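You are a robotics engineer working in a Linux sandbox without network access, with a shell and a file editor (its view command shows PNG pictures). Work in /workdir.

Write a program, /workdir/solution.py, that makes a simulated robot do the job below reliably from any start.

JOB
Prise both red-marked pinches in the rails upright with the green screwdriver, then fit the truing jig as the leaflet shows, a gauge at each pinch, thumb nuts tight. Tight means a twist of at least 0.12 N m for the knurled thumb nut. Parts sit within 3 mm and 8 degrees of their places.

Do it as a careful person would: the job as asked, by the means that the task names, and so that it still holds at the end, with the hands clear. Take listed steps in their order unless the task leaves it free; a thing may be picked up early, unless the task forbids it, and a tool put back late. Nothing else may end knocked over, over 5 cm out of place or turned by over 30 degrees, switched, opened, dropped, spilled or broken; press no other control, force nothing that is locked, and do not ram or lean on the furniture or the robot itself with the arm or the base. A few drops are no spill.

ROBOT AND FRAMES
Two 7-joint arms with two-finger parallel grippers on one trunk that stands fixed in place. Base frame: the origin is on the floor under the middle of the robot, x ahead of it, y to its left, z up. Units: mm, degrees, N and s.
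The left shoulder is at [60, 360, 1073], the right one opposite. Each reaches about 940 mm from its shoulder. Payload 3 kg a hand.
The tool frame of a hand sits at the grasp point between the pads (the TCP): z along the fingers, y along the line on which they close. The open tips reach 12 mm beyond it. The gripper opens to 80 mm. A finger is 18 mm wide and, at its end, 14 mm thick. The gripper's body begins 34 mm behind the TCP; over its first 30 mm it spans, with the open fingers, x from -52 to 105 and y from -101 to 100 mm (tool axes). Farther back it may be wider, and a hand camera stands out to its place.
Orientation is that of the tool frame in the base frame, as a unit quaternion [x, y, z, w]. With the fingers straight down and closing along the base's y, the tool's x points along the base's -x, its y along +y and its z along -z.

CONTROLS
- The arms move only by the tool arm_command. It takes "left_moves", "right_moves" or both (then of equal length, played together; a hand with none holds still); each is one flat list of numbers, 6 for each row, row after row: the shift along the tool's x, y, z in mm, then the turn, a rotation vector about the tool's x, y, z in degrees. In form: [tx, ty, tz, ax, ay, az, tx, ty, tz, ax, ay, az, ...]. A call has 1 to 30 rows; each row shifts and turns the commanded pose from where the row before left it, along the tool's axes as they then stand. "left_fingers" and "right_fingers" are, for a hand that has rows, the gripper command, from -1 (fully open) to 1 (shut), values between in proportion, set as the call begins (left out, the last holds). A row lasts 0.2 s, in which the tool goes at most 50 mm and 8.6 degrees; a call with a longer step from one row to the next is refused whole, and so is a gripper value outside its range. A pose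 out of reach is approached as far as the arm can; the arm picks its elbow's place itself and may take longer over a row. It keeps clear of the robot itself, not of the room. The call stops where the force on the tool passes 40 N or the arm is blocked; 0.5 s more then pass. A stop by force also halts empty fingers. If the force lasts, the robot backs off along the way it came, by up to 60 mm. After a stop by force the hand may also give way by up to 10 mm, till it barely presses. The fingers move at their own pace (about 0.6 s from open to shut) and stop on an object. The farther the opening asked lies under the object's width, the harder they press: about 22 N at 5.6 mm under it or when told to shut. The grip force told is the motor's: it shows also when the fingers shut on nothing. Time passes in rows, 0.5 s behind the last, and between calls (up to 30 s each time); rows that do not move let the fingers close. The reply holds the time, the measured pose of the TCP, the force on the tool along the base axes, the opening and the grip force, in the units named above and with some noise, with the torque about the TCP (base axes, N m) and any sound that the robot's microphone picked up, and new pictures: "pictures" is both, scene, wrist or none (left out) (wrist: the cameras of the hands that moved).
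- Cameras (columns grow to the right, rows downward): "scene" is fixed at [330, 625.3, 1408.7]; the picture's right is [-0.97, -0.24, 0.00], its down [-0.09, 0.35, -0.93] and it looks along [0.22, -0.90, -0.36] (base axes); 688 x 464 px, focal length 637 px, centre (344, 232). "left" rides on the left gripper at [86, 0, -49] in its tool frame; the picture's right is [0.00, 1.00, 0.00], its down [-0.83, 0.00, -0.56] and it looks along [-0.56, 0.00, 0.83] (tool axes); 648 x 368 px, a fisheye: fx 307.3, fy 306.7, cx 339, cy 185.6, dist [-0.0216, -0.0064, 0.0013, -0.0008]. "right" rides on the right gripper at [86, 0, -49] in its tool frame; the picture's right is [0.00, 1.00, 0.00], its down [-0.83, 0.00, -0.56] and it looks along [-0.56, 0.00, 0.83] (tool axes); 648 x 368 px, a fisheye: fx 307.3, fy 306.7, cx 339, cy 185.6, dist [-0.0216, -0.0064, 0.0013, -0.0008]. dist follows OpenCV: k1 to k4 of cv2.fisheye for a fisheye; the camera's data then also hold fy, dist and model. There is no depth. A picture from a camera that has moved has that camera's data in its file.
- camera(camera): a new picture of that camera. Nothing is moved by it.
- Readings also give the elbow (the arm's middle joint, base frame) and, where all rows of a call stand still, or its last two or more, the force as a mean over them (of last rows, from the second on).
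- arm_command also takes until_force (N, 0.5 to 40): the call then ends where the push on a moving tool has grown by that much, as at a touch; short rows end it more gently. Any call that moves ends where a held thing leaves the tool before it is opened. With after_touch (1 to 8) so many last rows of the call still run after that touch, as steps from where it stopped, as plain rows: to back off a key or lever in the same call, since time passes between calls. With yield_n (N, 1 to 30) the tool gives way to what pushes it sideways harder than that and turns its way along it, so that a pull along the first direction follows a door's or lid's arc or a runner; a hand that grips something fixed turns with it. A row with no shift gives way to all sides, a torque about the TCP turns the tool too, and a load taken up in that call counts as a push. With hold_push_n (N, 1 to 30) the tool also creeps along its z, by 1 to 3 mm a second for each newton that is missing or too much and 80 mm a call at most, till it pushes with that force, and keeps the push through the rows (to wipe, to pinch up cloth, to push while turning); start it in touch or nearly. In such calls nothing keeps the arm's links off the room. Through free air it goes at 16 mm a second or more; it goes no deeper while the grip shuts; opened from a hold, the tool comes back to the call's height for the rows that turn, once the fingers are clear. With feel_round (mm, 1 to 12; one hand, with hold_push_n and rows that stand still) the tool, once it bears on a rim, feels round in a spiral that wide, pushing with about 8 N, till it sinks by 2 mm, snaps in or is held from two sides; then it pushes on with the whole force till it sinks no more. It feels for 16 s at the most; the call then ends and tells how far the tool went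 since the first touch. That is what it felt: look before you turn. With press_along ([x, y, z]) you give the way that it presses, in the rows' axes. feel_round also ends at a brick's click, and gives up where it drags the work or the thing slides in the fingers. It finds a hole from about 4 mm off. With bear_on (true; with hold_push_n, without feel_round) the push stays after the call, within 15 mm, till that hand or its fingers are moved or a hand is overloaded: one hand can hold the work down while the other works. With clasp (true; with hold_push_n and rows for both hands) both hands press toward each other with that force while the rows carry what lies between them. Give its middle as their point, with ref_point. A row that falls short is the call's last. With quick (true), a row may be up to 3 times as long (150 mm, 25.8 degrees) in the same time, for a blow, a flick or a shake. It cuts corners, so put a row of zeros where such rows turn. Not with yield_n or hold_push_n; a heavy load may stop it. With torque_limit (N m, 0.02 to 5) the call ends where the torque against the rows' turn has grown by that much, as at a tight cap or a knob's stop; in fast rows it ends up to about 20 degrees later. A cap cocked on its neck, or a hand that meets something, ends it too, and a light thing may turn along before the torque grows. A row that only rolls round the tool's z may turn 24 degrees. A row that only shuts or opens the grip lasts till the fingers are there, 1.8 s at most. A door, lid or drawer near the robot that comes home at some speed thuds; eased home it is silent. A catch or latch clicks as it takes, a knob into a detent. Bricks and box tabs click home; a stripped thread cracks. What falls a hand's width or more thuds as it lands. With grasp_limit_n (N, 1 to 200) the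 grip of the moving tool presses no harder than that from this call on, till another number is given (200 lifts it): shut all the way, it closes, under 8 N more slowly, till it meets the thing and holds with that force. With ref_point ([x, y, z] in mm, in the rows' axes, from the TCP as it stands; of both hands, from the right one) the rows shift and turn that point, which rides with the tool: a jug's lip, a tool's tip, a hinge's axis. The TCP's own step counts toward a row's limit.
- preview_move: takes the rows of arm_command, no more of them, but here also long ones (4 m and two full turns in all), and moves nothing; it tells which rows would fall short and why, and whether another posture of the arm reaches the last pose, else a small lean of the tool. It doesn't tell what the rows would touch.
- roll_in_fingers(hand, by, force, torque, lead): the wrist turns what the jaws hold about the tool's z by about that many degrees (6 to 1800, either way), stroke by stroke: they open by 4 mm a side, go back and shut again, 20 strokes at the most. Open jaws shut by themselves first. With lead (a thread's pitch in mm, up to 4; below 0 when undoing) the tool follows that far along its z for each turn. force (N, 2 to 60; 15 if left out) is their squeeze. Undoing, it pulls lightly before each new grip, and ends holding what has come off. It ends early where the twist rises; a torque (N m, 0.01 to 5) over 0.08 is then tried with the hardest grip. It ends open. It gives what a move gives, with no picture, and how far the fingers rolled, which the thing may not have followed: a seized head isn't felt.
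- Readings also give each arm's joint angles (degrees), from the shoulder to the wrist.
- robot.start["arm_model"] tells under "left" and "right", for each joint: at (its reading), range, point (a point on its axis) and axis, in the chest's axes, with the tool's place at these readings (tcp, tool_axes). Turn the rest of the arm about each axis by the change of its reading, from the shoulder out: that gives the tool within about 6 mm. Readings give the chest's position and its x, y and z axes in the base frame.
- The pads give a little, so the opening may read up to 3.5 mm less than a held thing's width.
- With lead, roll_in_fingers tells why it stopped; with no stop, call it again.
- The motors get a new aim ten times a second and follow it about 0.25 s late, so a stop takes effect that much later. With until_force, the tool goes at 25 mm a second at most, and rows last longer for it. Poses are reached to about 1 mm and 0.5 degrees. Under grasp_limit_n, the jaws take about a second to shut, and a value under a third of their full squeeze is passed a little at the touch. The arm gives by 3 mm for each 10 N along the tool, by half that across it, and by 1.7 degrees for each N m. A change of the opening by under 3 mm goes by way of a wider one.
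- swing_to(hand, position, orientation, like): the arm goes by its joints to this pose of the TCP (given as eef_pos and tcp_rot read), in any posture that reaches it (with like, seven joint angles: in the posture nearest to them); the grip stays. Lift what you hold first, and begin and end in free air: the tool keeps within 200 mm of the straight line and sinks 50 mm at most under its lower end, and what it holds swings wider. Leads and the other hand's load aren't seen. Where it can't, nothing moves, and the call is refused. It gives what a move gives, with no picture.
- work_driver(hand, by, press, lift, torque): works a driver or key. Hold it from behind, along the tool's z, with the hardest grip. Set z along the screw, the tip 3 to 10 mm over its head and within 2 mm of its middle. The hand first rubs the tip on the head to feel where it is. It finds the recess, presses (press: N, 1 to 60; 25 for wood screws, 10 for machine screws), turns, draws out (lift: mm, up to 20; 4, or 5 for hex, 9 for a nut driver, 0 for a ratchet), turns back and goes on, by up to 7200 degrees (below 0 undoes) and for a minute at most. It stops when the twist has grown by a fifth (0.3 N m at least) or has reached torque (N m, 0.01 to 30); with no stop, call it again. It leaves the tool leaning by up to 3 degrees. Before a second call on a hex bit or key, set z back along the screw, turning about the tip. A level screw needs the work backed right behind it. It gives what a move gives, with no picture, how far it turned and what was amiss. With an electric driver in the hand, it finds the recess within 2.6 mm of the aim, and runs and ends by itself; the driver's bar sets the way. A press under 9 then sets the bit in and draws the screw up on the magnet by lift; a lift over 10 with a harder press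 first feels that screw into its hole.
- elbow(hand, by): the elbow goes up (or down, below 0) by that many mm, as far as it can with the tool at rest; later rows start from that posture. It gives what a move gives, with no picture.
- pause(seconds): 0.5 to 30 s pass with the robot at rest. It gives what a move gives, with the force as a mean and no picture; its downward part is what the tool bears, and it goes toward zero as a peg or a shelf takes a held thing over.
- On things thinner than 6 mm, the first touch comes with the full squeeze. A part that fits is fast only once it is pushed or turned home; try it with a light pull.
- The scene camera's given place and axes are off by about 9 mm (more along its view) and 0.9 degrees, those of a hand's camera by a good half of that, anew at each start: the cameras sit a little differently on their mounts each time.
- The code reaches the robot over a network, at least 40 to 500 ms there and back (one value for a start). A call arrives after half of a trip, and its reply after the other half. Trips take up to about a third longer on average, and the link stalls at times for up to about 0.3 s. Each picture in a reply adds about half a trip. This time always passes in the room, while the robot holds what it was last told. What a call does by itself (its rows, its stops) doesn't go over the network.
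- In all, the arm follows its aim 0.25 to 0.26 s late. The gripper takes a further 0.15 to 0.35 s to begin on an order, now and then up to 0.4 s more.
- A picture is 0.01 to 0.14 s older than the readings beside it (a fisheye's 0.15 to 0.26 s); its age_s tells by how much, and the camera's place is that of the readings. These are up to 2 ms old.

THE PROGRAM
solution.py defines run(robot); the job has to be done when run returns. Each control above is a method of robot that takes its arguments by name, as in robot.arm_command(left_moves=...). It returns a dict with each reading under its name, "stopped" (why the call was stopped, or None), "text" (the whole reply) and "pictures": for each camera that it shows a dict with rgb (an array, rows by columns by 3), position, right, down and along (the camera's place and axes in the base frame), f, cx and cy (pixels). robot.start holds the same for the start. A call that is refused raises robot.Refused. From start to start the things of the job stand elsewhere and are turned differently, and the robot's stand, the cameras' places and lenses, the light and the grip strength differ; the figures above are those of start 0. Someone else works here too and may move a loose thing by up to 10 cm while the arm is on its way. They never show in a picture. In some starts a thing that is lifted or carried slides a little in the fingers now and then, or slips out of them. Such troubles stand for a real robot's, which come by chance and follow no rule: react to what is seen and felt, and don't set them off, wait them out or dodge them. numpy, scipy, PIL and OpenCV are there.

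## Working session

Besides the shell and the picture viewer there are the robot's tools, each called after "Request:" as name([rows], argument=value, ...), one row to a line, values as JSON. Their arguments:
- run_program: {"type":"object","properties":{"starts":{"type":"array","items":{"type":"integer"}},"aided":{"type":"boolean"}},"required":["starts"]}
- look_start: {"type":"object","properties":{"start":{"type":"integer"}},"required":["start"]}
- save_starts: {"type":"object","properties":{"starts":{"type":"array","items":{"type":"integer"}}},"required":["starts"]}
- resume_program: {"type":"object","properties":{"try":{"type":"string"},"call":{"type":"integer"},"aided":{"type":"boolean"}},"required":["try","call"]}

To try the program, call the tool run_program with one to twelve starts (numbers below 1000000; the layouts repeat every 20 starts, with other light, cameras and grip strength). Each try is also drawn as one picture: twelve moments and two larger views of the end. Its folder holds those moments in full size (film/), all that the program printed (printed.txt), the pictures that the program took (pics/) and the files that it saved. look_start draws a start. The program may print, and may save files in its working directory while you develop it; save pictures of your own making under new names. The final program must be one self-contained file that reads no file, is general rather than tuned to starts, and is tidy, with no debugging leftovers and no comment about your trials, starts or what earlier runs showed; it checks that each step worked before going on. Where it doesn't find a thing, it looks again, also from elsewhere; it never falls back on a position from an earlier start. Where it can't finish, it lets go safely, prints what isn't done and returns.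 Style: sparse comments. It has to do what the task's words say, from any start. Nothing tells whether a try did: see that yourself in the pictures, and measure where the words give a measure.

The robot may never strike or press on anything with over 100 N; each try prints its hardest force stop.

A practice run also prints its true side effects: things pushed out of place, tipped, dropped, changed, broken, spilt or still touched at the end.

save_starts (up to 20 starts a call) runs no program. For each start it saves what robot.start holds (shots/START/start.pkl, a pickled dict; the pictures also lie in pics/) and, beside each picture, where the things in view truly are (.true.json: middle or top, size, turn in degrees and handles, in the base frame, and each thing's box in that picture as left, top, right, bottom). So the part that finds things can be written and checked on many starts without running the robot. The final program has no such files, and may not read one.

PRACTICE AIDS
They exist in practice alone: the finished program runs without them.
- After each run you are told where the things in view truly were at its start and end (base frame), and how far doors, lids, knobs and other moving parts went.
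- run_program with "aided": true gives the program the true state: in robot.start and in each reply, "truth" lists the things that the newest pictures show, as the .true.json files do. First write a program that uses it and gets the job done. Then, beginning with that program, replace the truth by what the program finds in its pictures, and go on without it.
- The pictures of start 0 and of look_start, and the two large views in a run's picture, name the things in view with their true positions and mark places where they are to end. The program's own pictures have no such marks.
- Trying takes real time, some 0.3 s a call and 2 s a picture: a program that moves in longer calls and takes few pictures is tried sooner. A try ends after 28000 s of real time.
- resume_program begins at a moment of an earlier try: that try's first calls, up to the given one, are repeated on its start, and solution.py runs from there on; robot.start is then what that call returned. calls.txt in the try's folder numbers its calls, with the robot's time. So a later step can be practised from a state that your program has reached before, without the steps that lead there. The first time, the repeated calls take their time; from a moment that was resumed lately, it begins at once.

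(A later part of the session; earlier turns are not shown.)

```bash
cd /workdir; ls; cat build.sh final.sh; cat /tmp/f.sh; wc -l src/*.py
```

```text
__pycache__
build.sh
data
dev
final.sh
pics
runs
shots
solution.py
src
start0
truth_tab.py
v
#!/bin/bash
cd /workdir; cat src/*.py dev/debug.py > solution.py; python3 -m py_compile solution.py
#!/bin/bash
cd /workdir; cat src/*.py | grep -v -E '^\s*(note|report|keep)\(' > ${1:-solution.py}; python3 -m py_compile ${1:-solution.py}
g () { sed -n "/${3:-stow}/,\$p" data/r$1/$2/log.txt | grep -v "elbow\|stow\|lean" | sed -E 's/np.float64//g; s/  */ /g; s/\[ /[/g; s/; the commanded pose is now the measured one//; s/([0-9]\.[0-9]{2})[0-9]+/\1/g' | cut -c1-${4:-130}; }
cpy () { for d in runs/$1_start*; do n=${d##*start}; mkdir -p data/r$1/$n; s=$(dirname $(find $d -name log.txt)); cp $s/*.pkl $s/log.txt $d/calls.txt data/r$1/$n/ 2>/dev/null; done; }
    93 src/a_base.py
   126 src/b_shot.py
    67 src/c_space.py
   190 src/d_arm.py
    86 src/e_cal.py
   115 src/f_shape.py
   190 src/g_things.py
   238 src/h_site.py
   287 src/i_bench.py
   207 src/j_grasp.py
   311 src/k_parts.py
   295 src/l_driver.py
    46 src/z_run.py
  2251 total
```

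```bash
cd /workdir; ./build.sh; ./final.sh /tmp/final.py; python3 dev/lint.py /tmp/final.py; cat dev/debug.py; cat src/z_run.py src/d_arm.py
```

```text
unused def run
undefined set()
unused globals []
swing_to unused {'why'}


import pickle, time
np.set_printoptions(suppress=True, precision=1, linewidth=250, legacy='1.25')
STATE = {}
NAMES = {'spacer': SPACER, 'ball roller': ROLLER, 'knurled thumb nut': NUT, 'groove gauge': GAUGE, 'roller bridge': BRIDGE, 'green flat screwdriver': DRIVER}
_shoot, _run, _init, _command = Arm.shoot, run, Bench.__init__, Arm.command


def shoot(self):
    reply = self.robot.camera(camera=self.side)
    shot = Shot(reply['pictures'][self.side], self)
    shot.truth = reply.get('truth') or []
    STATE['n'] = STATE.get('n', 0) + 1
    STATE['calls'] = STATE.get('calls', 0) + 1
    return shot


def command(self, rows, **options):
    stopped = _command(self, rows, **options)
    STATE['t'] = self.reading['time_s']
    if STATE['t'] > 3200:
        raise SystemExit('time cap')
    if stopped and not any(k in options for k in ('until_force', 'feel_round')) or stopped and 'limit' in stopped:
        note('!!', self.side, stopped[:110], self.tool.p, self.read('joint angles'))
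    return stopped


def init(self, robot):
    _init(self, robot)
    STATE['bench'] = self


Arm.shoot, Bench.__init__, Arm.command = shoot, init, command


def note(*words):
    with open('log.txt', 'a') as f:
        print('%4d' % STATE.get('t', 0), *words, file=f)


def check(part, shots):
    T = [t for s in shots for t in s.truth if NAMES.get(t['name']) is part.kind]
    if not T:
        return ''
    c = part.pose([0, 0, -6.5] if part.kind is GAUGE else [0, 0, 0])
    t = min(T, key=lambda t: np.linalg.norm(c - t['centre']))
    return 'TRUE%s t%d' % (np.array(t['centre']) - c, t['tilt'])


def report(bench, shots):
    note('parts', len(bench.parts), 'shots', len(shots))
    for p in bench.parts + bench.suspects:
        note('   ', p.kind.name, bench.plate.local(p.pose.p), round(slope(p.pose.R[:, 2])), round(p.score, 2), check(p, shots), '?' * (p in bench.suspects))
    if len(bench.parts) < 11:
        keep(shots, 'survey', bench.plate)


def keep(shots, tag, pose):
    b = STATE['bench']
    STATE['k'] = STATE.get('k', 0) + 1
    data = [(dict(s.lens, rgb=cv2.imencode('.png', s.rgb)[1]), s.arm.side, s.arm.mount, s.arm.balance, s.opening, s.truth) for s in shots]
    pickle.dump((data, (pose.p, pose.R), dict({n: (p.p, p.R) for n, p in b.fixed.items()}, parts=[(p.kind.name, p.pose.p, p.pose.R, p.fitted) for p in b.parts])), open('%s%03d.pkl' % (tag, STATE['k']), 'wb'))
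    return ''


def flaps(shots):
    return {t['name'][:4]: t['now'] for s in shots for t in s.truth if 'pinched' in t['name']}


def moment(arm):
    F, T = arm.read('contact_force') + [0, 0, 1.2], arm.read('wrist_torque')
    return 'M %.2f F %.1f' % ((T + np.cross(arm.tool.p - arm.held.p, F) / 1000)[1], F @ arm.held.R[:, 2])


def run(robot):
    t = time.time()
    try:
        _run(robot)
    except SystemExit:
        print('time cap')
    finally:
        note('end: real %d s, cpu %d s, %d pictures' % (time.time() - t, time.process_time(), STATE.get('n', 0)))


# ---------------------------------------------------------------- the job

def tasks(bench):
    """The job's steps in their order, each as its name and its action."""
    yield 'finding the things', bench.survey
    yield 'prising the near pinch', lambda: straighten(bench, 1)
    yield 'prising the far pinch', lambda: straighten(bench, -1)
    yield 'putting the screwdriver back', lambda: stow_driver(bench)
    yield 'checking the near pinch', lambda: check_pinch(bench, 1)
    yield 'checking the far pinch', lambda: check_pinch(bench, -1)
    for kind, place in assembly():
        yield 'fitting a ' + kind.name, lambda kind=kind, place=place: fit(bench, kind, bench.plate @ place)
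    for kind, place in assembly()[:2]:
        yield 'checking a ' + kind.name, lambda kind=kind, place=place: recheck(bench, kind, bench.plate @ place)


def clear_hands(bench):
    for arm in sorted(bench.arms, key=lambda arm: not arm.load) if bench.fixed else ():
        try:
            if arm.load and arm.load.kind is DRIVER and still_held(arm):
                insert_driver(bench, arm)
            if arm.load:
                set_down(bench, arm)
            bench.park(arm)
        except Exception as trouble:
            print('The %s hand is not clear: %s.' % (arm.side, trouble))


def run(robot):
    bench = Bench(robot)
    to_do = list(tasks(bench))
    for _ in range(3):
        try:
            while to_do:
                to_do[0][1]()
                to_do.pop(0)
        except Exception as trouble:
            print('Trouble with %s: %s.' % (to_do[0][0], trouble))
            note(__import__('traceback').format_exc())
        clear_hands(bench)
        if not to_do:
            print('Done: both pinches are upright and the jig is fitted.')
            return
    print('Not done: %s.' % ', '.join(name for name, _ in to_do))


# ---------------------------------------------------------------- arms

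STILL = np.zeros(6)


class Arm:
    """One arm. Its load is the Part that it holds, with the pose in the tool frame."""

    def __init__(self, robot, side):
        self.robot, self.side = robot, side
        self.sign = 1 if side == 'left' else -1
        self.reading = robot.start
        self.model = {name: np.array(value) for name, value in robot.start['arm_model'][side].items()}
        self.chest = Pose(robot.start['chest position'])
        self.shoulder = self.chest(self.model['point'][0])
        self.mount, self.balance = np.zeros(6), np.ones(3, np.float32)
        self.rest = Pose(self.shoulder + [270, 20 * self.sign, 227], DOWN)
        self.upright = Pose(self.shoulder + [450, -280 * self.sign, 227], hand_turn(-32 * self.sign))
        self.posture = list(self.reading[side + '_joint angles'])
        self.load = None

    def read(self, name):
        return np.array(self.reading[self.side + '_' + name], float)

    @property
    def tool(self):
        return Pose(self.read('eef_pos'), Rotation.from_quat(self.read('tcp_rot')).as_matrix())

    @property
    def opening(self):
        return float(self.read('opening'))

    @property
    def held(self):
        return self.tool @ self.load.pose

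    def holding_at(self, pose):
        return pose @ self.load.pose.inverse()

    def split(self, tool):
        """A pose as place, lean and yaw, the yaw wound as the last joint allows; and that joint's middle yaw."""
        lean = swing(-Z, tool.R[:, 2])
        yaw = heading(-(lean.T @ tool.R)[:, 0])
        middle = heading(tool.p - 207 * tool.R[:, 2] - self.shoulder) - 45 * self.sign
        return np.r_[tool.p, turn_vector(lean), middle + (yaw - middle + 180) % 360 - 180], middle

    def strain(self, tool):
        """Near 0 for an easy pose, over 1 for one that the arm can hardly take."""
        state, middle = self.split(tool)
        wrist = tool.local(self.shoulder) + 207 * Z
        reach = math.hypot(math.hypot(*wrist[:2]) - 88, wrist[2])
        return max((reach - 560) / 140, (330 - reach) / 110, (abs(state[6] - middle) - 105) / 45, 0)

    def effort(self, tool):
        """What it costs to go to the pose and to be there."""
        way = self.split(tool)[0] - self.split(self.tool)[0]
        return np.linalg.norm(way[:3]) / 300 + np.linalg.norm(way[3:]) / 120 + 3 * self.strain(tool) ** 2

    def forearm(self, tool):
        """About where the wrist and the elbow would be, and the wrist's axis."""
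        inward = tool.R @ unit(tool.local(self.shoulder) * [1, 1, 0])
        wrist = tool(-207 * Z) + 88 * inward
        line = 0.56 * (self.shoulder - wrist)
        up = unit(np.cross(line, np.cross(Z, line))) * math.sqrt(max(0.0, 393 ** 2 - line @ line))
        return wrist, wrist + line + up, np.cross(tool.R[:, 2], inward)

    def gap(self, space, tool, limit, opening=None):
        """How far the hand, its load and the forearm would stay from everything."""
        boxes = np.vstack([BODY, finger_boxes(self.opening if opening is None else opening)])
        gap = min(space.forearm_gap(*self.forearm(tool), limit), space.gap(tool, boxes, limit))
        return min(gap, space.gap(tool @ self.load.pose, self.load.kind.boxes, limit)) if self.load else gap

    def linkage(self, angles):
        """The tool's pose, and each joint's place and axis, at these joint angles."""
        moved, places, axes = self.chest, [], []
        for point, axis, change in zip(self.model['point'], self.model['axis'], angles - self.model['at']):
            places.append(moved(point))
            axes.append(moved.R @ axis)
            moved = moved @ Pose([0, 0, 0]).swung(turn(axis, change), point)
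        return moved @ Pose(self.model['tcp'], self.model['tool_axes'].T), np.array(places), np.array(axes)

    def manages(self, space, path):
        """Whether the joints stay in range and the links clear, when the joints turn as little as the path allows."""
        angles, (low, high) = self.read('joint angles'), self.model['range'].T
        slack = min(4, (angles - low).min() - 1, (high - angles).min() - 1)
        for goal in path:
            for _ in range(2):
                tool, places, axes = self.linkage(angles)
                jacobian = np.vstack([np.cross(axes, tool.p - places).T / 300, axes.T])
                miss = np.r_[np.degrees(goal.p - tool.p) / 300, turn_vector(goal.R @ tool.R.T)]
                angles = angles + np.linalg.pinv(jacobian) @ miss
            elbow, wrist = places[3:5]
            if (angles < low + slack).any() or (angles > high - slack).any() or np.linalg.norm(miss) > 2:
                return False
            if elbow[1] < space.wall + 95 or space.forearm_gap(wrist, elbow, axes[5], 0) < -4:
                return False
        return True

    def raise_elbow(self):
        """The elbow strays sideways from move to move; this brings it back up."""
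        shoulder, _, _, elbow, wrist, _, _ = self.linkage(self.read('joint angles'))[1]
        if abs((elbow - shoulder) @ unit(np.cross(wrist - shoulder, Z))) > 60:
            self.reading = self.robot.elbow(hand=self.side, by=200)
            note('elbow', self.side, elbow, self.read('elbow'), self.read('joint angles'), self.reading['stopped'])

    @property
    def wound(self):
        """Whether the shoulder's joints have turned against each other, toward their stops."""
        return abs(self.read('joint angles')[2]) > 100

    def swing_to(self, tool):
        """Swings to the pose in the arm's first posture; tells whether it could."""
        try:
            self.reading = self.robot.swing_to(hand=self.side, position=tool.p.tolist(), like=self.posture,
                                               orientation=Rotation.from_matrix(tool.R).as_quat().tolist())
        except self.robot.Refused as why:
            note('swing refused', why)
            return False
        return not self.reading['stopped']

    def points(self):
        hand = [self.tool(box_points(*box, 15)) for box in np.vstack([BODY, finger_boxes(self.opening)])]
        ball = 55 * unit(box_points([-1, -1, -1], [1, 1, 1], 0.7))
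        forearm = [p + ball for p in np.linspace(*self.linkage(self.read('joint angles'))[1][3:5], 8)]
        return np.vstack(hand + forearm + ([self.held(self.load.kind.cloud)] if self.load else []))

    def between(self, a, b, step=45.0, degrees=8.0):
        u, v = self.split(a)[0], self.split(b)[0]
        d = v - u
        n = math.ceil(max(np.linalg.norm(d[:3]) / step, 1.05 * np.linalg.norm(d[3:]) / degrees, 1e-3))
        states = [u + d * (i + 1) / n for i in range(n)]
        return [Pose(s[:3], turn(s[3:6], 1) @ turn(Z, s[6]) @ DOWN) for s in states]

    def through(self, stops, **pace):
        return [p for a, b in zip([self.tool] + stops, stops) for p in self.between(a, b, **pace)]

    def rows(self, poses):
        return [np.r_[a.local(b.p), turn_vector(a.R.T @ b.R)] for a, b in zip([self.tool] + poses, poses)]

    def command(self, rows, **options):
        options[self.side + '_moves'] = [float(v) for row in rows for v in row]
        self.reading = self.robot.arm_command(**options)
        return self.reading['stopped']

    def follow(self, stops, still=2, step=45.0, degrees=8.0, **options):
        """Moves through the stops in straight lines, dwelling at corners; returns why it ended early, if it did."""
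        poses = self.through([stop for stop in stops for _ in range(2)][:-1], step=step, degrees=degrees)
        while len(poses) + still > 30:
            count = min(30, len(poses) - 1)
            if self.command(self.rows(poses[:count]), **options):
                return self.reading['stopped']
            behind = self.between(self.tool, poses[count], step, degrees)
            if len(behind) > count / 2:
                return 'blocked'
            poses = behind + poses[count + 1:]
        return self.command(self.rows(poses) + [STILL] * still, **options)

    def settle(self, tool, within=0.6):
        """Goes to a nearby pose, and corrects until it is there; tells whether it touched nothing."""
        for _ in range(5):
            miss, twist = self.tool.p - tool.p, np.linalg.norm(turn_vector(self.tool.R.T @ tool.R))
            if max(np.hypot(*miss[:2]), abs(miss[2]) / 2, twist) < within:
                break
            if self.follow([tool], step=5, degrees=4, until_force=8):
                return False
        return True

    def probe(self, tool, force=4):
        """Goes gently toward the pose, the last of the way slowly; tells whether it touched something."""
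        way = self.tool.p - tool.p
        if np.linalg.norm(way) > 7 and self.follow([tool.shifted(5 * unit(way))], 0, 4, until_force=force):
            return True
        return bool(self.follow([tool], 1, 1.2, until_force=force))

    def press(self, force, direction, rows=(STILL,) * 6, **options):
        return self.command(rows, hold_push_n=force, press_along=[float(v) for v in direction @ self.tool.R], **options)

    def grip(self, opening):
        self.command([STILL] * 5, **{self.side + '_fingers': float(np.clip(1 - opening / 40, -1, 1))})
        return self.opening

    def reaches(self, stops):
        rows = self.rows(self.through(stops, step=150, degrees=30)[:30])
        reply = self.robot.preview_move(**{self.side + '_moves': [float(v) for row in rows for v in row]})
        return not any('would fall short' in key for key in reply)

    def shoot(self):
        return Shot(self.robot.camera(camera=self.side)['pictures'][self.side], self)
```

```bash
cd /workdir; cat src/k_parts.py
```

```text
# ---------------------------------------------------------------- handling the parts

def pick(bench, part, grasp):
    """Grips and lifts the part; tells whether the hand has it."""
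    arm, kind, tool = bench.use(grasp.arm), part.kind, grasp.tool
    back = lambda distance: tool.shifted(-distance * tool.R[:, 2])
    arm.grip(grasp.opening)
    if bench.go(arm, back(50)):
        score, pose = kind.shape.refine(part.pose, [arm.shoot()], [1, 1, 0, 0, 0, 1], (1, 1, 0, 0, 0))
        note('  hover', round(score, 2), pose.p - part.pose.p)
        if (score < part.score - 0.3 or np.linalg.norm(pose.p - part.pose.p) > 2.5) and part.steady < 2:
            return False
        if arm.settle(back(16 - tool.local(part.points())[:, 2].min())):
            arm.probe(tool, 5)
        short = (tool.p - arm.tool.p) @ tool.R[:, 2]
        if short < 2.5 and -max(4.5, grasp.width / 5) < arm.grip(0) - grasp.width < 1.5:
            arm.load, part.pose, part.width = part, gripped_pose(part, arm.tool), arm.opening
            bench.parts.remove(part)
            if part.threaded:
                unscrew(arm)
            arm.follow([arm.tool.shifted(45 * Z)], step=8)
            note('  picked', round(short, 1), arm.opening, arm.load.pose.p)
            return True
        note('  pick failed', round(short, 1), arm.opening)
        arm.grip(grasp.opening)
        arm.follow([back(50)], step=10)
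    bench.failed.append(tool)
    return False


def gripped_pose(part, tool):
    """The part's pose in the tool frame, once the pads have squared it."""
    held, up = tool.inverse() @ part.pose, part.up @ tool.R
    if abs(up[1]) > 0.7:
        up, along = Y * np.sign(up[1]), unit(held.R[:, 0] * [1, 0, 1] + 1e-6 * X)
    else:
        up = unit(up * [1, 0, 1])
        along = Y if not part.kind.round and abs(held.R[1, 0]) > 0.7 else np.cross(Y, up)
    return Pose(held.p * [1, 0, 1], np.c_[along, np.cross(up, along), up])


def drag(bench, part):
    """Draws a part that the fingers can't get round into the open, under their tips; tells whether there was a way."""
    plan = plan_drag(bench, part)
    note('  drag', plan and (plan[0].side, plan[0].split(plan[1])[0][3:], plan[1].p - part.pose.p, plan[2]))
    if plan:
        arm, tool, shift = plan
        bench.use(arm).grip(0)
        bench.failed.append(tool)
        if bench.go(arm, tool.shifted(35 * Z)):
            if arm.settle(tool.shifted(6 * Z)) and arm.probe(tool.shifted(-4 * Z), 3):
                rows = arm.rows(arm.between(arm.tool, arm.tool.shifted(shift), 3)[:24])
                arm.press(6, -Z, [STILL] * 3 + rows + [STILL] * 3)
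                note('  dragged', arm.tool.p - tool.p, arm.read('contact_force'), arm.reading['stopped'])
                part.pose = part.pose.shifted((arm.tool.p - tool.p) * [1, 1, 0])
                part.steady = part.misses = 0
                bench.used_spots.append(part.pose.p)
            arm.follow([arm.tool.shifted(35 * Z)], step=8)
        arm.grip(50)
    return bool(plan)


def still_held(arm):
    return abs(arm.opening - arm.load.width) < 2


def measure_load(bench, arm, surely):
    """Sees whether the held part has slid in the fingers; if so, the other hand's camera helps to find where to."""
    shots, kind, axes = [arm.shoot()], arm.load.kind, arm.tool.R
    score, pose = kind.shape.refine(arm.held, shots, [1.5, 0, 0, 0, 0, 0], (2, 1, 0, 0, 0), 40, axes)
    note('  load', round(score, 2), arm.held.local(pose.p), check(Part(kind, arm.held), shots))
    if surely or score < kind.least - 0.25 or np.linalg.norm(pose.p - arm.held.p) > 2:
        shots += bench.looks(bench.other(arm), arm.held.p, 2, shots, slants=(55, 68), distances=(170, 220))[1:]
        bench.park(bench.other(arm))
        score, pose = best_fit(kind.shape.refine(arm.held, shots, [d, 0.3, d, 0, 3 * d, 0], axes=axes) for d in (1, 3))
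        note('  load*', len(shots), round(score, 2), arm.held.local(pose.p), round(slope(pose.R[:, 2]), 1), check(Part(kind, pose), shots), keep(shots, 'load', arm.held))
        if len(shots) > 1 and score > kind.least - 0.2:
            arm.load.pose = arm.tool.inverse() @ pose


def release(bench, arm, spare=10):
    part = arm.load
    part.pose, arm.load = arm.held, None
    part.steady, part.misses, part.threaded = 0, 0, False
    if part.kind is DRIVER:
        bench.fixed['driver'] = part.pose
    else:
        bench.parts.append(part)
    arm.grip(max(arm.opening, min(80, arm.opening + spare)))
    arm.follow([arm.tool.shifted(45 * Z)], step=12)
    return part


def set_down(bench, arm):
    """Lays the held part in a free place, from where it can be picked well."""
    if arm.opening < 3:
        bench.last_seen[arm.load.kind], arm.load = arm.held.p, None
        note('  lost it')
        return
    for tool in plan_set_down(bench, arm)[:6]:
        if bench.go(arm, tool.shifted(25 * Z)):
            arm.probe(tool.shifted(-1.5 * Z), 3)
            note('  set down', bench.plate.local(arm.held.p), round(slope(arm.tool.R[:, 2])), round(slope(arm.held.R[:, 2])), arm.tool.p - tool.p)
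            bench.used_spots.append(release(bench, arm, 14).pose.p)
            return
        if arm.opening < 3:
            return set_down(bench, arm)
    raise Trouble('there was no free place for the %s' % arm.load.kind.name)


def seat(bench, arm, place):
    """Lowers the held part onto its stud or into the groove; tells whether it went home."""
    kind, space = arm.load.kind, bench.space(arm)
    rim = bench.plate.p[2] + (RAIL_TOP if kind is GAUGE else STUD_TOP)
    entry = rim - (place.p[2] + kind.cloud[:, 2].min())
    enough = entry - 2 if kind is NUT else 2.0

    def cost(pose):
        tool = arm.holding_at(pose.shifted(2.5 * Z))
        fingers = space.finger_gap(tool, finger_boxes(arm.opening + 10, arm.opening))
        return arm.effort(tool) + 2 * max(0, 4 - fingers) + max(0, 12 - space.gap(tool.shifted(12 * Z), BODY, 12))

    strokes = (0, -45) if kind is NUT else (0,)
    target = min(placings(kind, place), key=lambda pose: sum(cost(pose @ flat_pose(0, 0, 0, yaw)) for yaw in strokes))
    above = lambda height: arm.holding_at(target.shifted(height * Z))
    height = lambda: arm.held.p[2] - place.p[2]
    for attempt in range(3):
        if not bench.go(arm, above(entry + 16)) or not still_held(arm):
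            return False
        measure_load(bench, arm, attempt > 0)
        if slope(arm.load.pose.R[:, 2]) > 12:
            return False
        if arm.settle(above(entry + 3), 0.4):
            arm.probe(above(-1.5))
        note('  down', round(height(), 1), 'of', round(entry, 1), (arm.held.p - place.p)[:2])
        for _ in range(3):
            before = height()
            if before < enough or not still_held(arm):
                break
            arm.press(8, -Z, [STILL] * 10, feel_round=2 + attempt)
            if enough < height() < before - 1.5:
                arm.probe(arm.tool.shifted(-Z * (height() + 1.5)))
            note('  feel', round(height(), 1), (arm.held.p - place.p)[:2])
            if height() > before - 1.5:
                break
        home = still_held(arm) and height() < enough and np.linalg.norm((arm.held.p - place.p)[:2]) < 5
        # A nut takes the thread only with its lower side; upside down it slides all the way.
        inverted = home and kind is NUT and height() < 3
        if home and not inverted:
            return True
        arm.follow([arm.tool.shifted(Z * (entry + 16 - height()))], step=8)
        if inverted:
            arm.load.pose, arm.load.sided = arm.load.pose @ FLIP, True
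            return False
    return False


def twist(arm):
    """Turns the nut a little further with the hardest grip, and gives the torque that this took."""
    tool, torque = arm.tool, 0.0
    arm.grip(0)
    before = arm.read('wrist_torque')[2]
    for _ in range(4):
        arm.command([np.r_[0, 0, 0, 0, 0, 1]] * 4 + [STILL] * 3)
        torque = max(torque, arm.read('wrist_torque')[2] - before)
        note('  twist', round(before, 2), round(arm.read('wrist_torque')[2], 2), arm.read('finger_force'))
        if torque > TIGHT:
            break
    arm.grip(34)
    arm.follow([tool])
    return torque


def roll(arm, direction, **options):
    """Turns the nut by a call's strokes and winds the open hand back; tells whether the strokes ended early."""
    tool = arm.tool
    arm.reading = arm.robot.roll_in_fingers(hand=arm.side, by=1800 * direction, lead=PITCH * direction, **options)
    stopped = arm.reading['stopped']
    note('  roll', arm.tool.p - tool.p, turn_vector(arm.tool.R @ tool.R.T), arm.read('joint angles'), stopped, arm.reading.get('fingers rolled'))
    if not still_held(arm):
        arm.follow([Pose([*tool.p[:2], arm.tool.p[2]], tool.R)])
    return bool(stopped)


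def tighten(arm):
    """Runs the nut down; tells whether it came tight."""
    for _ in range(9):
        before = arm.tool.p[2]
        if (roll(arm, 1, torque=TIGHT, force=22) or before - arm.tool.p[2] < 0.6) and twist(arm) > 0.8 * TIGHT:
            return True
    return False


def unscrew(arm):
    for _ in range(5):
        roll(arm, -1, force=30)
        if still_held(arm):
            return
    arm.grip(0)


def in_place(part, place):
    square = part.kind.round or abs(part.pose.R[:, 0] @ place.R[:, 0]) > 0.995
    return square and part.up[2] > math.cos(math.radians(7)) and np.linalg.norm(part.pose.p - place.p) < 2.5


def sits(bench, arm, part, place):
    """Looks whether the part sits at its place, and renews its pose."""
    kind = part.kind
    shots = bench.looks(arm, place.p, 2, without=part, slants=(35,))
    places = place.p + np.outer(steps(-2, 45, 1), Z)
    score, pose = kind.shape.search(places, place.R[None], shots, [0.6, 0.6, 1, 1.5, 1.5, 1], 1, 1)
    if kind is GAUGE:
        score, pose = kind.shape.refine(part.pose, shots, [1, 2, 1, 1, 1, 1])
    part.pose, part.score = pose, score
    note('  sits', kind.name, round(score, 2), place.local(pose.p), round(slope(pose.R[:, 2]), 1), check(part, shots))
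    return part.margin > -0.15 and in_place(part, place)


def in_the_way(bench, kind, place):
    """The loose parts where the hand must work to fit a part."""
    low, high = ([-26, -34, -11], [26, 34, 50]) if kind is GAUGE else ([-24, -44, -60], [24, 44, 60])
    inside = lambda P: ((P > low) & (P < high)).all(1).any()
    return [part for part in bench.parts if not part.fitted and inside(place.local(part.points()))]


def make_room(bench, part):
    """Draws a part into the open, or takes away a neighbour that hems it in."""
    distance = lambda other: np.linalg.norm(other.pose.p - part.pose.p)
    neighbours = sorted((p for p in bench.parts if p is not part and not p.fitted and distance(p) < 60), key=distance)
    if not drag(bench, part):
        for neighbour in neighbours:
            if plan_grasp(bench, neighbour):
                return move(bench, neighbour)
        bench.failed.clear()


def move(bench, part, place=None):
    """Picks the part and brings it to the place if it can, else to a free one; tells whether it is fitted."""
    if not bench.inspect(bench.nearer_arm(part.pose.p), part):
        bench.last_seen[part.kind] = part.pose.p
        return False
    if place and part.kind is not NUT and in_place(part, place):
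        part.fitted = True
        return True
    grasp = plan_grasp(bench, part, place)
    if not grasp or part.misses > 3 and not part.threaded:
        note('  no grasp', keep([], 'site', part.pose))
        make_room(bench, part)
        return False
    note('  grasp', grasp.arm.side, round(grasp.cost, 1), grasp.arm.split(grasp.tool)[0][3:], grasp.tool.local(part.pose.p), grasp.opening, grasp.direct)
    arm = grasp.arm
    if not pick(bench, part, grasp):
        part.misses += 1
        return False
    if not (grasp.direct and still_held(arm) and seat(bench, arm, place)):
        set_down(bench, arm)
        return False
    tight = part.kind is not NUT or tighten(arm)
    part = release(bench, arm, 0 if part.kind is NUT else 10)
    part.threaded = part.kind is NUT
    part.fitted = sits(bench, arm, part, place) and tight
    return part.fitted


def search_place(bench, kind, place):
    """Looks whether a part that has gone missing has dropped onto its stud or into the groove."""
    part = Part(kind, place)
    sits(bench, bench.use(bench.nearer_arm(place.p)), part, place)
    if part.margin > 0 and not any(clash(part, other) for other in bench.parts):
        part.threaded = kind is NUT
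        bench.parts.append(part)


def fit(bench, kind, place):
    for _ in range(25):
        while bench.last_seen:
            lost, point = bench.last_seen.popitem()
            if bench.lacks(lost) and not bench.search_round(lost, point) and lost is kind:
                search_place(bench, kind, place)
        blockers = sorted(in_the_way(bench, kind, place), key=lambda part: part.kind is kind)
        loose = [part for part in bench.parts if part.kind is kind and not part.fitted]
        distance = lambda part: np.linalg.norm(part.pose.p - place.p) + 200 * (part.sided and part.up[2] < 0.9)
        if len(blockers) > 1 or blockers and blockers[0].kind is not kind:
            move(bench, blockers[0])
        elif not loose:
            bench.search(kind)
        elif move(bench, min(blockers or loose, key=distance), place):
            return
    raise Trouble('a %s could not be fitted' % kind.name)


def recheck(bench, kind, place):
    """Fits a part anew if it has left its place."""
    part = min(bench.parts, key=lambda part: np.linalg.norm(part.pose.p - place.p))
    arm = bench.use(bench.nearer_arm(place.p))
    part.fitted = sits(bench, arm, part, place) or sits(bench, arm, part, place)
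    if not part.fitted:
        fit(bench, kind, place)


def assembly():
    """The leaflet's steps after the prising: each part's kind and its place on the plate."""
    order = [(GAUGE, flat_pose(0, y, RAIL_TOP + 7, 90)) for y in (PINCH, -PINCH)]
    height = 0.0
    for kind in (SPACER, ROLLER, SPACER, BRIDGE, NUT):
        order += [(kind, Pose(p + Z * (height + kind.half[2]))) for p in ([0 * X] if kind is BRIDGE else STUDS)]
        height += 2 * kind.half[2]
    return order
```

```bash
cd /workdir; cat src/l_driver.py
```

```text
# ---------------------------------------------------------------- prising

HANDLE_GRIP = 180.0
LEANS = (14, 3, 17, 5, 22, 6, 22)


def driver_at(bench, x, y, z, yaw, lean=0.0):
    return bench.plate @ Pose([x, y, z], turn(Y, lean) @ turn(Z, yaw))


def driver_arm(bench):
    return min(bench.arms, key=lambda arm: np.linalg.norm(bench.fixed['stand'].p - arm.shoulder))


def grip_driver(bench, arm, tool, approach, opening=48):
    """Grips the handle at this pose of the hand, coming by way of the offset; tells whether the hand has it."""
    arm.grip(opening)
    if not bench.go(arm, tool.shifted(1.5 * approach)):
        return False
    arm.settle(tool.shifted(approach), 1)
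    arm.probe(tool, 6)
    if np.linalg.norm(arm.tool.p - tool.p) < 5:
        arm.settle(tool, 0.8)
        if 19 < arm.grip(0) < 30:
            driver = bench.fixed.pop('driver')
            arm.load = Part(DRIVER, Pose(arm.tool.local(driver.p) * [1, 0, 1], tool.R.T @ driver.R))
            arm.load.width = arm.opening
            return True
        arm.grip(opening)
    bench.failed.append(tool)
    arm.follow([tool.shifted(2 * approach)], step=12)
    return False


def draw_driver(bench, arm):
    """Draws the screwdriver from its stand, gripped so that the arm reaches both pinches."""
    stowed = bench.fixed['driver']
    work = [driver_at(bench, 0, y, z, -90 * arm.sign, lean)
            for y in (PINCH, -PINCH) for z, lean in ((70, 0), (0, 22), (0, -22))] + [stowed.shifted(125 * Z)]
    grips = [Pose(HANDLE_GRIP * Z, hand_turn(0, -pitch)) for pitch in range(0, 50, 5)]
    tool = stowed @ min(grips, key=lambda grip: max(0.55, *[arm.strain(pose @ grip) for pose in work]))
    note('driver grip', round(slope(tool.R[:, 2])))
    if grip_driver(bench, arm, tool, 35 * Z - 10 * tool.R[:, 2]):
        arm.follow([arm.tool.shifted(125 * Z)], step=8)


def plan_lift(bench):
    """A grip on the lying screwdriver that lets the hand hold it upright: arm, pose and opening, or None."""
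    lying, options = bench.fixed.pop('driver'), []
    space, bench.fixed['driver'] = bench.space(), lying
    upright = [bench.fixed['stand'] @ flat_pose(0, 0, POST[2] + 20, yaw) for yaw in range(0, 360, 45)]
    pitches = [*range(30, 101, 10), *range(-100, -59, 10)]
    for along, pitch, back, opening in grid([112, 120, *range(146, 197, 10)], pitches, [0, 3, 6, 10], [46, 37]):
        R = hand_turn(0, -pitch) if pitch > 0 else hand_turn(180, -pitch)
        grip = Pose(along * Z - back * R[:, 2], R)
        cost = abs(pitch) / 10 + back / 2 + abs(along - 170) / 15 - opening / 9 + 4 * bench.failures(lying @ grip)
        for arm in bench.arms:
            if arm.strain(lying @ grip) < 0.95 and any(arm.strain(pose @ grip) < 0.9 for pose in upright):
                options.append((cost + arm.effort(lying @ grip), arm, lying @ grip, opening))
    for _, arm, tool, opening in sorted(options, key=lambda option: option[0]):
        if space.finger_gap(tool, finger_boxes(opening, 28)) > 1 and space.gap(tool, BODY, 3) >= 3:
            if arm.gap(space, tool.shifted(50 * Z), 10, opening) >= 10:
                return arm, tool, opening
    return None


def lift_driver(bench):
    plan = plan_lift(bench)
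    note('lift driver', plan and (plan[0].side, bench.fixed['driver'].local(plan[1].p), slope(plan[1].R[:, 2]), plan[2]))
    if not plan:
        distance = lambda part: np.linalg.norm(part.pose.p - bench.fixed['driver'](HANDLE_MIDDLE * Z))
        for part in sorted((part for part in bench.parts if distance(part) < 100), key=distance)[:1]:
            move(bench, part)
        return
    arm, tool, opening = plan
    if grip_driver(bench, bench.use(arm), tool, 35 * Z, opening):
        arm.follow([arm.tool.shifted(70 * Z)], step=8)
        arm.load.askew = True


def driver_in_stand(bench):
    return np.linalg.norm(bench.fixed['stand'].local(bench.fixed['driver'](SHAFT_LENGTH * Z))[:2]) < 10


def lying_drivers(bench, shots):
    """The likely poses of the fallen screwdriver's handle, the best first."""
    turns = np.array([turn(Z, yaw) @ turn(Y, tilt) for yaw, tilt in grid(range(0, 360, 10), [100, 90, 80, 65, 45, 25])])
    places, fits = np.vstack([bench.spots(5, 18) + z * Z for z in (20, 45, 80)]), []
    for peak in peaks(places, colour_votes(bench, shots, places, 'green'), 0.6, 40, 8):
        near = peak + grid(steps(-30, 30, 10), steps(-30, 30, 10), [-8, 8])
        fits.append(HANDLE.search(near, turns, best_views(bench, shots, peak, 4), [5] * 6, 5, 4))
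        note('  lying?', bench.plate.local(peak), round(fits[-1][0], 2), bench.plate.local(fits[-1][1].p), fits[-1][1].R[:, 2])
    keep(shots, 'lying', bench.plate)
    return [pose for score, pose in sorted(fits, key=lambda fit: -fit[0])[:4] if score > -0.1]


def handle_poses(bench, arm):
    """Where the handle may be, as close looks show it: in the stand, where it last lay, or anywhere on the bench."""
    last, stowed = bench.fixed.get('driver'), bench.fixed['stand'] @ STOWED

    def closer(pose):
        bench.fixed['driver'] = pose @ Pose(-HANDLE_MIDDLE * Z)
        shots = bench.looks(bench.use(arm), pose.p, 3, distances=(200, 240))
        score, pose = best_fit(HANDLE.refine(start, shots, [3] * 6) for start in (pose, pose @ FLIP))
        axis = pose.R[:, 2]
        note('  close', round(score, 2), bench.plate.local(pose.p), axis, check(Part(DRIVER, pose @ Pose(-52.5 * Z)), shots), keep(shots, 'close', pose))
        return score - 0.2, Pose(pose.p, turn(Z, heading(axis)) @ turn(Y, math.degrees(math.acos(axis[2]))))

    if last and not driver_in_stand(bench):
        yield closer(last @ Pose(HANDLE_MIDDLE * Z))
    bench.fixed['driver'] = stowed
    shots = bench.looks(bench.use(arm), stowed(HANDLE_MIDDLE * Z), 3, slants=(40,), distances=(230, 280))
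    places = stowed(np.outer(steps(0, 100, 4) + HANDLE_MIDDLE, Z))
    score, pose = HANDLE.search(places, stowed.R[None], shots, [1, 1, 2, 0, 0, 0])
    note('in stand?', round(score, 2), stowed.local(pose.p), keep(shots, 'stand', stowed))
    yield score + 0.05, pose
    for slant in (0, 25):
        yield from map(closer, lying_drivers(bench, bench.sweep(bench.arms, bench.spots(125, 40), slants=(slant, 20))))


def find_driver(bench):
    bench.surveyed = False
    pose = next((pose for margin, pose in handle_poses(bench, driver_arm(bench)) if margin > 0), None)
    if not pose:
        raise Trouble('the screwdriver slipped from the hand and was not found')
    bench.fixed['driver'], bench.surveyed = pose @ Pose(-HANDLE_MIDDLE * Z), True


def fit_driver(held, tool, shots):
    """The screwdriver's pose, given that it may have swung, slid or rolled between the pads."""
    shape = DRIVER.shape
    starts = [held.swung(turn(tool.R[:, 1], angle), tool.p) @ Pose(slide * Z)
              for angle, slide in grid(steps(-15, 15, 0.75), steps(-16, 8, 4))]
    scores = shape.score(np.array([s.p for s in starts]), np.array([s.R for s in starts]), shots, 2)
    starts = [held] + [starts[k] for k in np.argsort(-scores)[:4]]
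    fit = best_fit(shape.refine(start, shots, [2, 2, 1.5, 1, 1, 0], (3, 2, 2, 1, 1, 0, 0, 0, 0, 0)) for start in starts)
    rolled = [fit[1] @ flat_pose(0, 0, 0, roll) for roll in range(-90, 90, 15)]
    fits = [shape.refine(start, shots, [1, 1, 2, 0.3, 0.3, 0], (2, 1, 1, 0, 0, 0, 0), 60) for start in rolled]
    unrolled, best = best_fit([fit, fits[6]]), best_fit(fits)
    return best if best[0] > unrolled[0] + 0.05 else unrolled


def measure_driver(bench, arm):
    """Has the other hand's camera see where the tip is and how the blade is turned."""
    other = bench.other(arm)
    tools = [arm.holding_at(driver_at(bench, -40, 0, 75, yaw)) for yaw in range(0, 360, 45)]
    tool = min(tools, key=lambda tool: max(arm.strain(tool), 0.9) * 10 - arm.sign * tool.R[0, 1])
    if not bench.go(arm, tool) or not still_held(arm):
        return False
    shots = bench.looks(other, arm.held(30 * Z), 3, slants=(65,), distances=(190, 240))
    bench.park(other)
    score, pose = fit_driver(arm.held, arm.tool, shots)
    note('driver', len(shots), round(score, 2), arm.held.local(pose.p), turn_vector(arm.held.R.T @ pose.R), keep(shots, 'driver', arm.held))
    if len(shots) > 1 and score > DRIVER.least:
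        arm.load.pose = arm.tool.inverse() @ pose
        arm.load.askew |= abs(arm.load.pose.R[1, 0]) > 0.2
    return still_held(arm)


def driver_holder(bench):
    for arm in bench.arms:
        if arm.load and not still_held(arm):
            arm.load = None
            arm.grip(60)
    return next((arm for arm in bench.arms if arm.load), None)


def hold_driver(bench, for_work):
    """The arm that holds the screwdriver, if for work in a proper grip; else None if it is in its stand."""
    for attempt in range(8):
        if not driver_holder(bench):
            if attempt > 2 or 'driver' not in bench.fixed or not driver_in_stand(bench):
                find_driver(bench)
            if not driver_in_stand(bench):
                lift_driver(bench)
            elif for_work:
                draw_driver(bench, bench.use(driver_arm(bench)))
            else:
                return None
        arm = driver_holder(bench)
        if arm and measure_driver(bench, arm):
            if not (arm.load.askew and for_work):
                return arm
            insert_driver(bench, arm)
    raise Trouble('the screwdriver could not be taken up')


def stands_upright(bench, side):
    """Looks from straight above whether the red piece of rail still leans into the groove."""
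    across, along = steps(-6, 8, 0.1), side * PINCH + steps(-11, 11, 1)
    pinch = bench.plate([0, side * PINCH, RAIL_TOP])
    for arm in (bench.right, bench.left):
        for shot in bench.looks(bench.use(arm), pinch, 1, slants=(0, 15), distances=(130, 170)):
            redness = shot.rgb @ np.float32([1, -0.5, -0.5])
            red = np.median(shot.plan(redness, bench.plate, -side * across, along, RAIL_TOP), 1)
            edge = across[np.argmax(red > red.max() / 2)]
            note('pinch', side, round(edge, 2), round(red.max()), bench.plate.local(shot.eye.p), flaps([shot]))
            if red.max() > 15 and math.degrees((3.0 - edge) / (RAIL_TOP - 3)) < 2.5:
                return True
    return False


def prise(bench, arm, side):
    """Slides the blade along the groove into the pinch at this end, and levers the bent rail back."""
    yaw, y = -90 * arm.sign, side * PINCH
    at = lambda x, y, z: arm.holding_at(driver_at(bench, x, y, z, yaw))
    tip = lambda: bench.plate.local(arm.held.p)
    if not bench.go(arm, at(0, y - 27 * side, 65)):
        return False
    arm.settle(at(0, y - 27 * side, RAIL_TOP + 6))
    done = arm.probe(at(0, y - 27 * side, -3), 3) and tip()[2] < 9
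    note('floor', tip(), done)
    if done:
        arm.load.pose = arm.tool.inverse() @ arm.held.shifted(Z * (3 - tip()[2]))
        arm.settle(at(0, y - 27 * side, 15))
        arm.follow([at(4 * side, y - 27 * side, 15), at(4 * side, y, 15), at(2.5 * side, y, 12)], step=4)
        arm.press(11, -arm.held.R[:, 2])
        done = tip()[2] < 11
        note('wedged', tip(), done)
    lean = 0
    for goal in LEANS + (0,) if done else ():
        count = math.ceil(abs(goal - lean) / 2)
        row = np.r_[0, 0, 0, bench.plate.R[:, 1] @ arm.tool.R * side * (lean - goal) / count]
        pivot = [float(v) for v in arm.load.pose(3 * Z)]
        if goal:
            arm.press(11, -arm.held.R[:, 2], [row] * count + [STILL] * 3, ref_point=pivot)
        else:
            arm.command([row] * count + [STILL] * 3, ref_point=pivot)
        note('lean', goal, tip(), moment(arm), arm.reading['stopped'])
        lean = goal
    done = done and still_held(arm) and tip()[2] < 13
    arm.follow([arm.tool.shifted(Z * (65 - tip()[2]) - side * X)], step=8)
    return done


def insert_driver(bench, arm):
    """Feels the held screwdriver into its stand and lets go of it there."""
    stowed = bench.fixed['stand'] @ STOWED
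    cost = lambda yaw: arm.effort(arm.holding_at(stowed @ flat_pose(0, 0, 100, yaw))) + 3 * (yaw % 180 > 0)
    target = stowed @ flat_pose(0, 0, 0, min(range(0, 360, 30), key=cost))
    entry = POST[2] - STOWED.p[2]
    at = lambda x, y, z: arm.holding_at(target @ Pose([x, y, z]))
    height = lambda: arm.held.p[2] - stowed.p[2]
    if not bench.go(arm, at(0, 0, entry + 18)):
        return
    for y, x in grid([0, 2, -2], [0, 1.3, -1.3, 2.6, -2.6, 3.9, -3.9]):
        if not still_held(arm):
            return
        arm.settle(at(x, y, entry + 4), 0.4)
        arm.probe(at(x, y, entry - 12), 3)
        note('stow', x, y, round(height() - entry, 1), stowed.local(arm.held.p))
        if height() < entry - 8:
            arm.probe(at(x, y, -3), 6)
            note('stow', round(height(), 1), stowed.local(arm.held.p))
            if height() < 25:
                arm.load, bench.fixed['driver'] = None, stowed
                arm.grip(48)
                arm.follow([arm.tool.shifted(55 * Z - 15 * arm.tool.R[:, 2])], step=10)
                return
        arm.follow([arm.tool.shifted(Z * (entry + 4 - height()))], step=8)


def stow_driver(bench):
    for _ in range(4):
        arm = hold_driver(bench, False)
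        if arm:
            insert_driver(bench, arm)
        if not driver_holder(bench):
            find_driver(bench)
            if driver_in_stand(bench):
                return
    raise Trouble('the screwdriver did not go back into its stand')


def straighten(bench, side):
    for attempt in range(7):
        arm = driver_holder(bench)
        if arm and attempt in (2, 4):
            arm.load.askew = True
        if attempt or not arm:
            arm = hold_driver(bench, True)
        if prise(bench, arm, side):
            return
    raise Trouble('the blade could not be worked into a pinch')


def check_pinch(bench, side):
    for _ in range(4):
        if stands_upright(bench, side):
            return
        straighten(bench, side)
        stow_driver(bench)
    raise Trouble('a pinch did not come upright')
```

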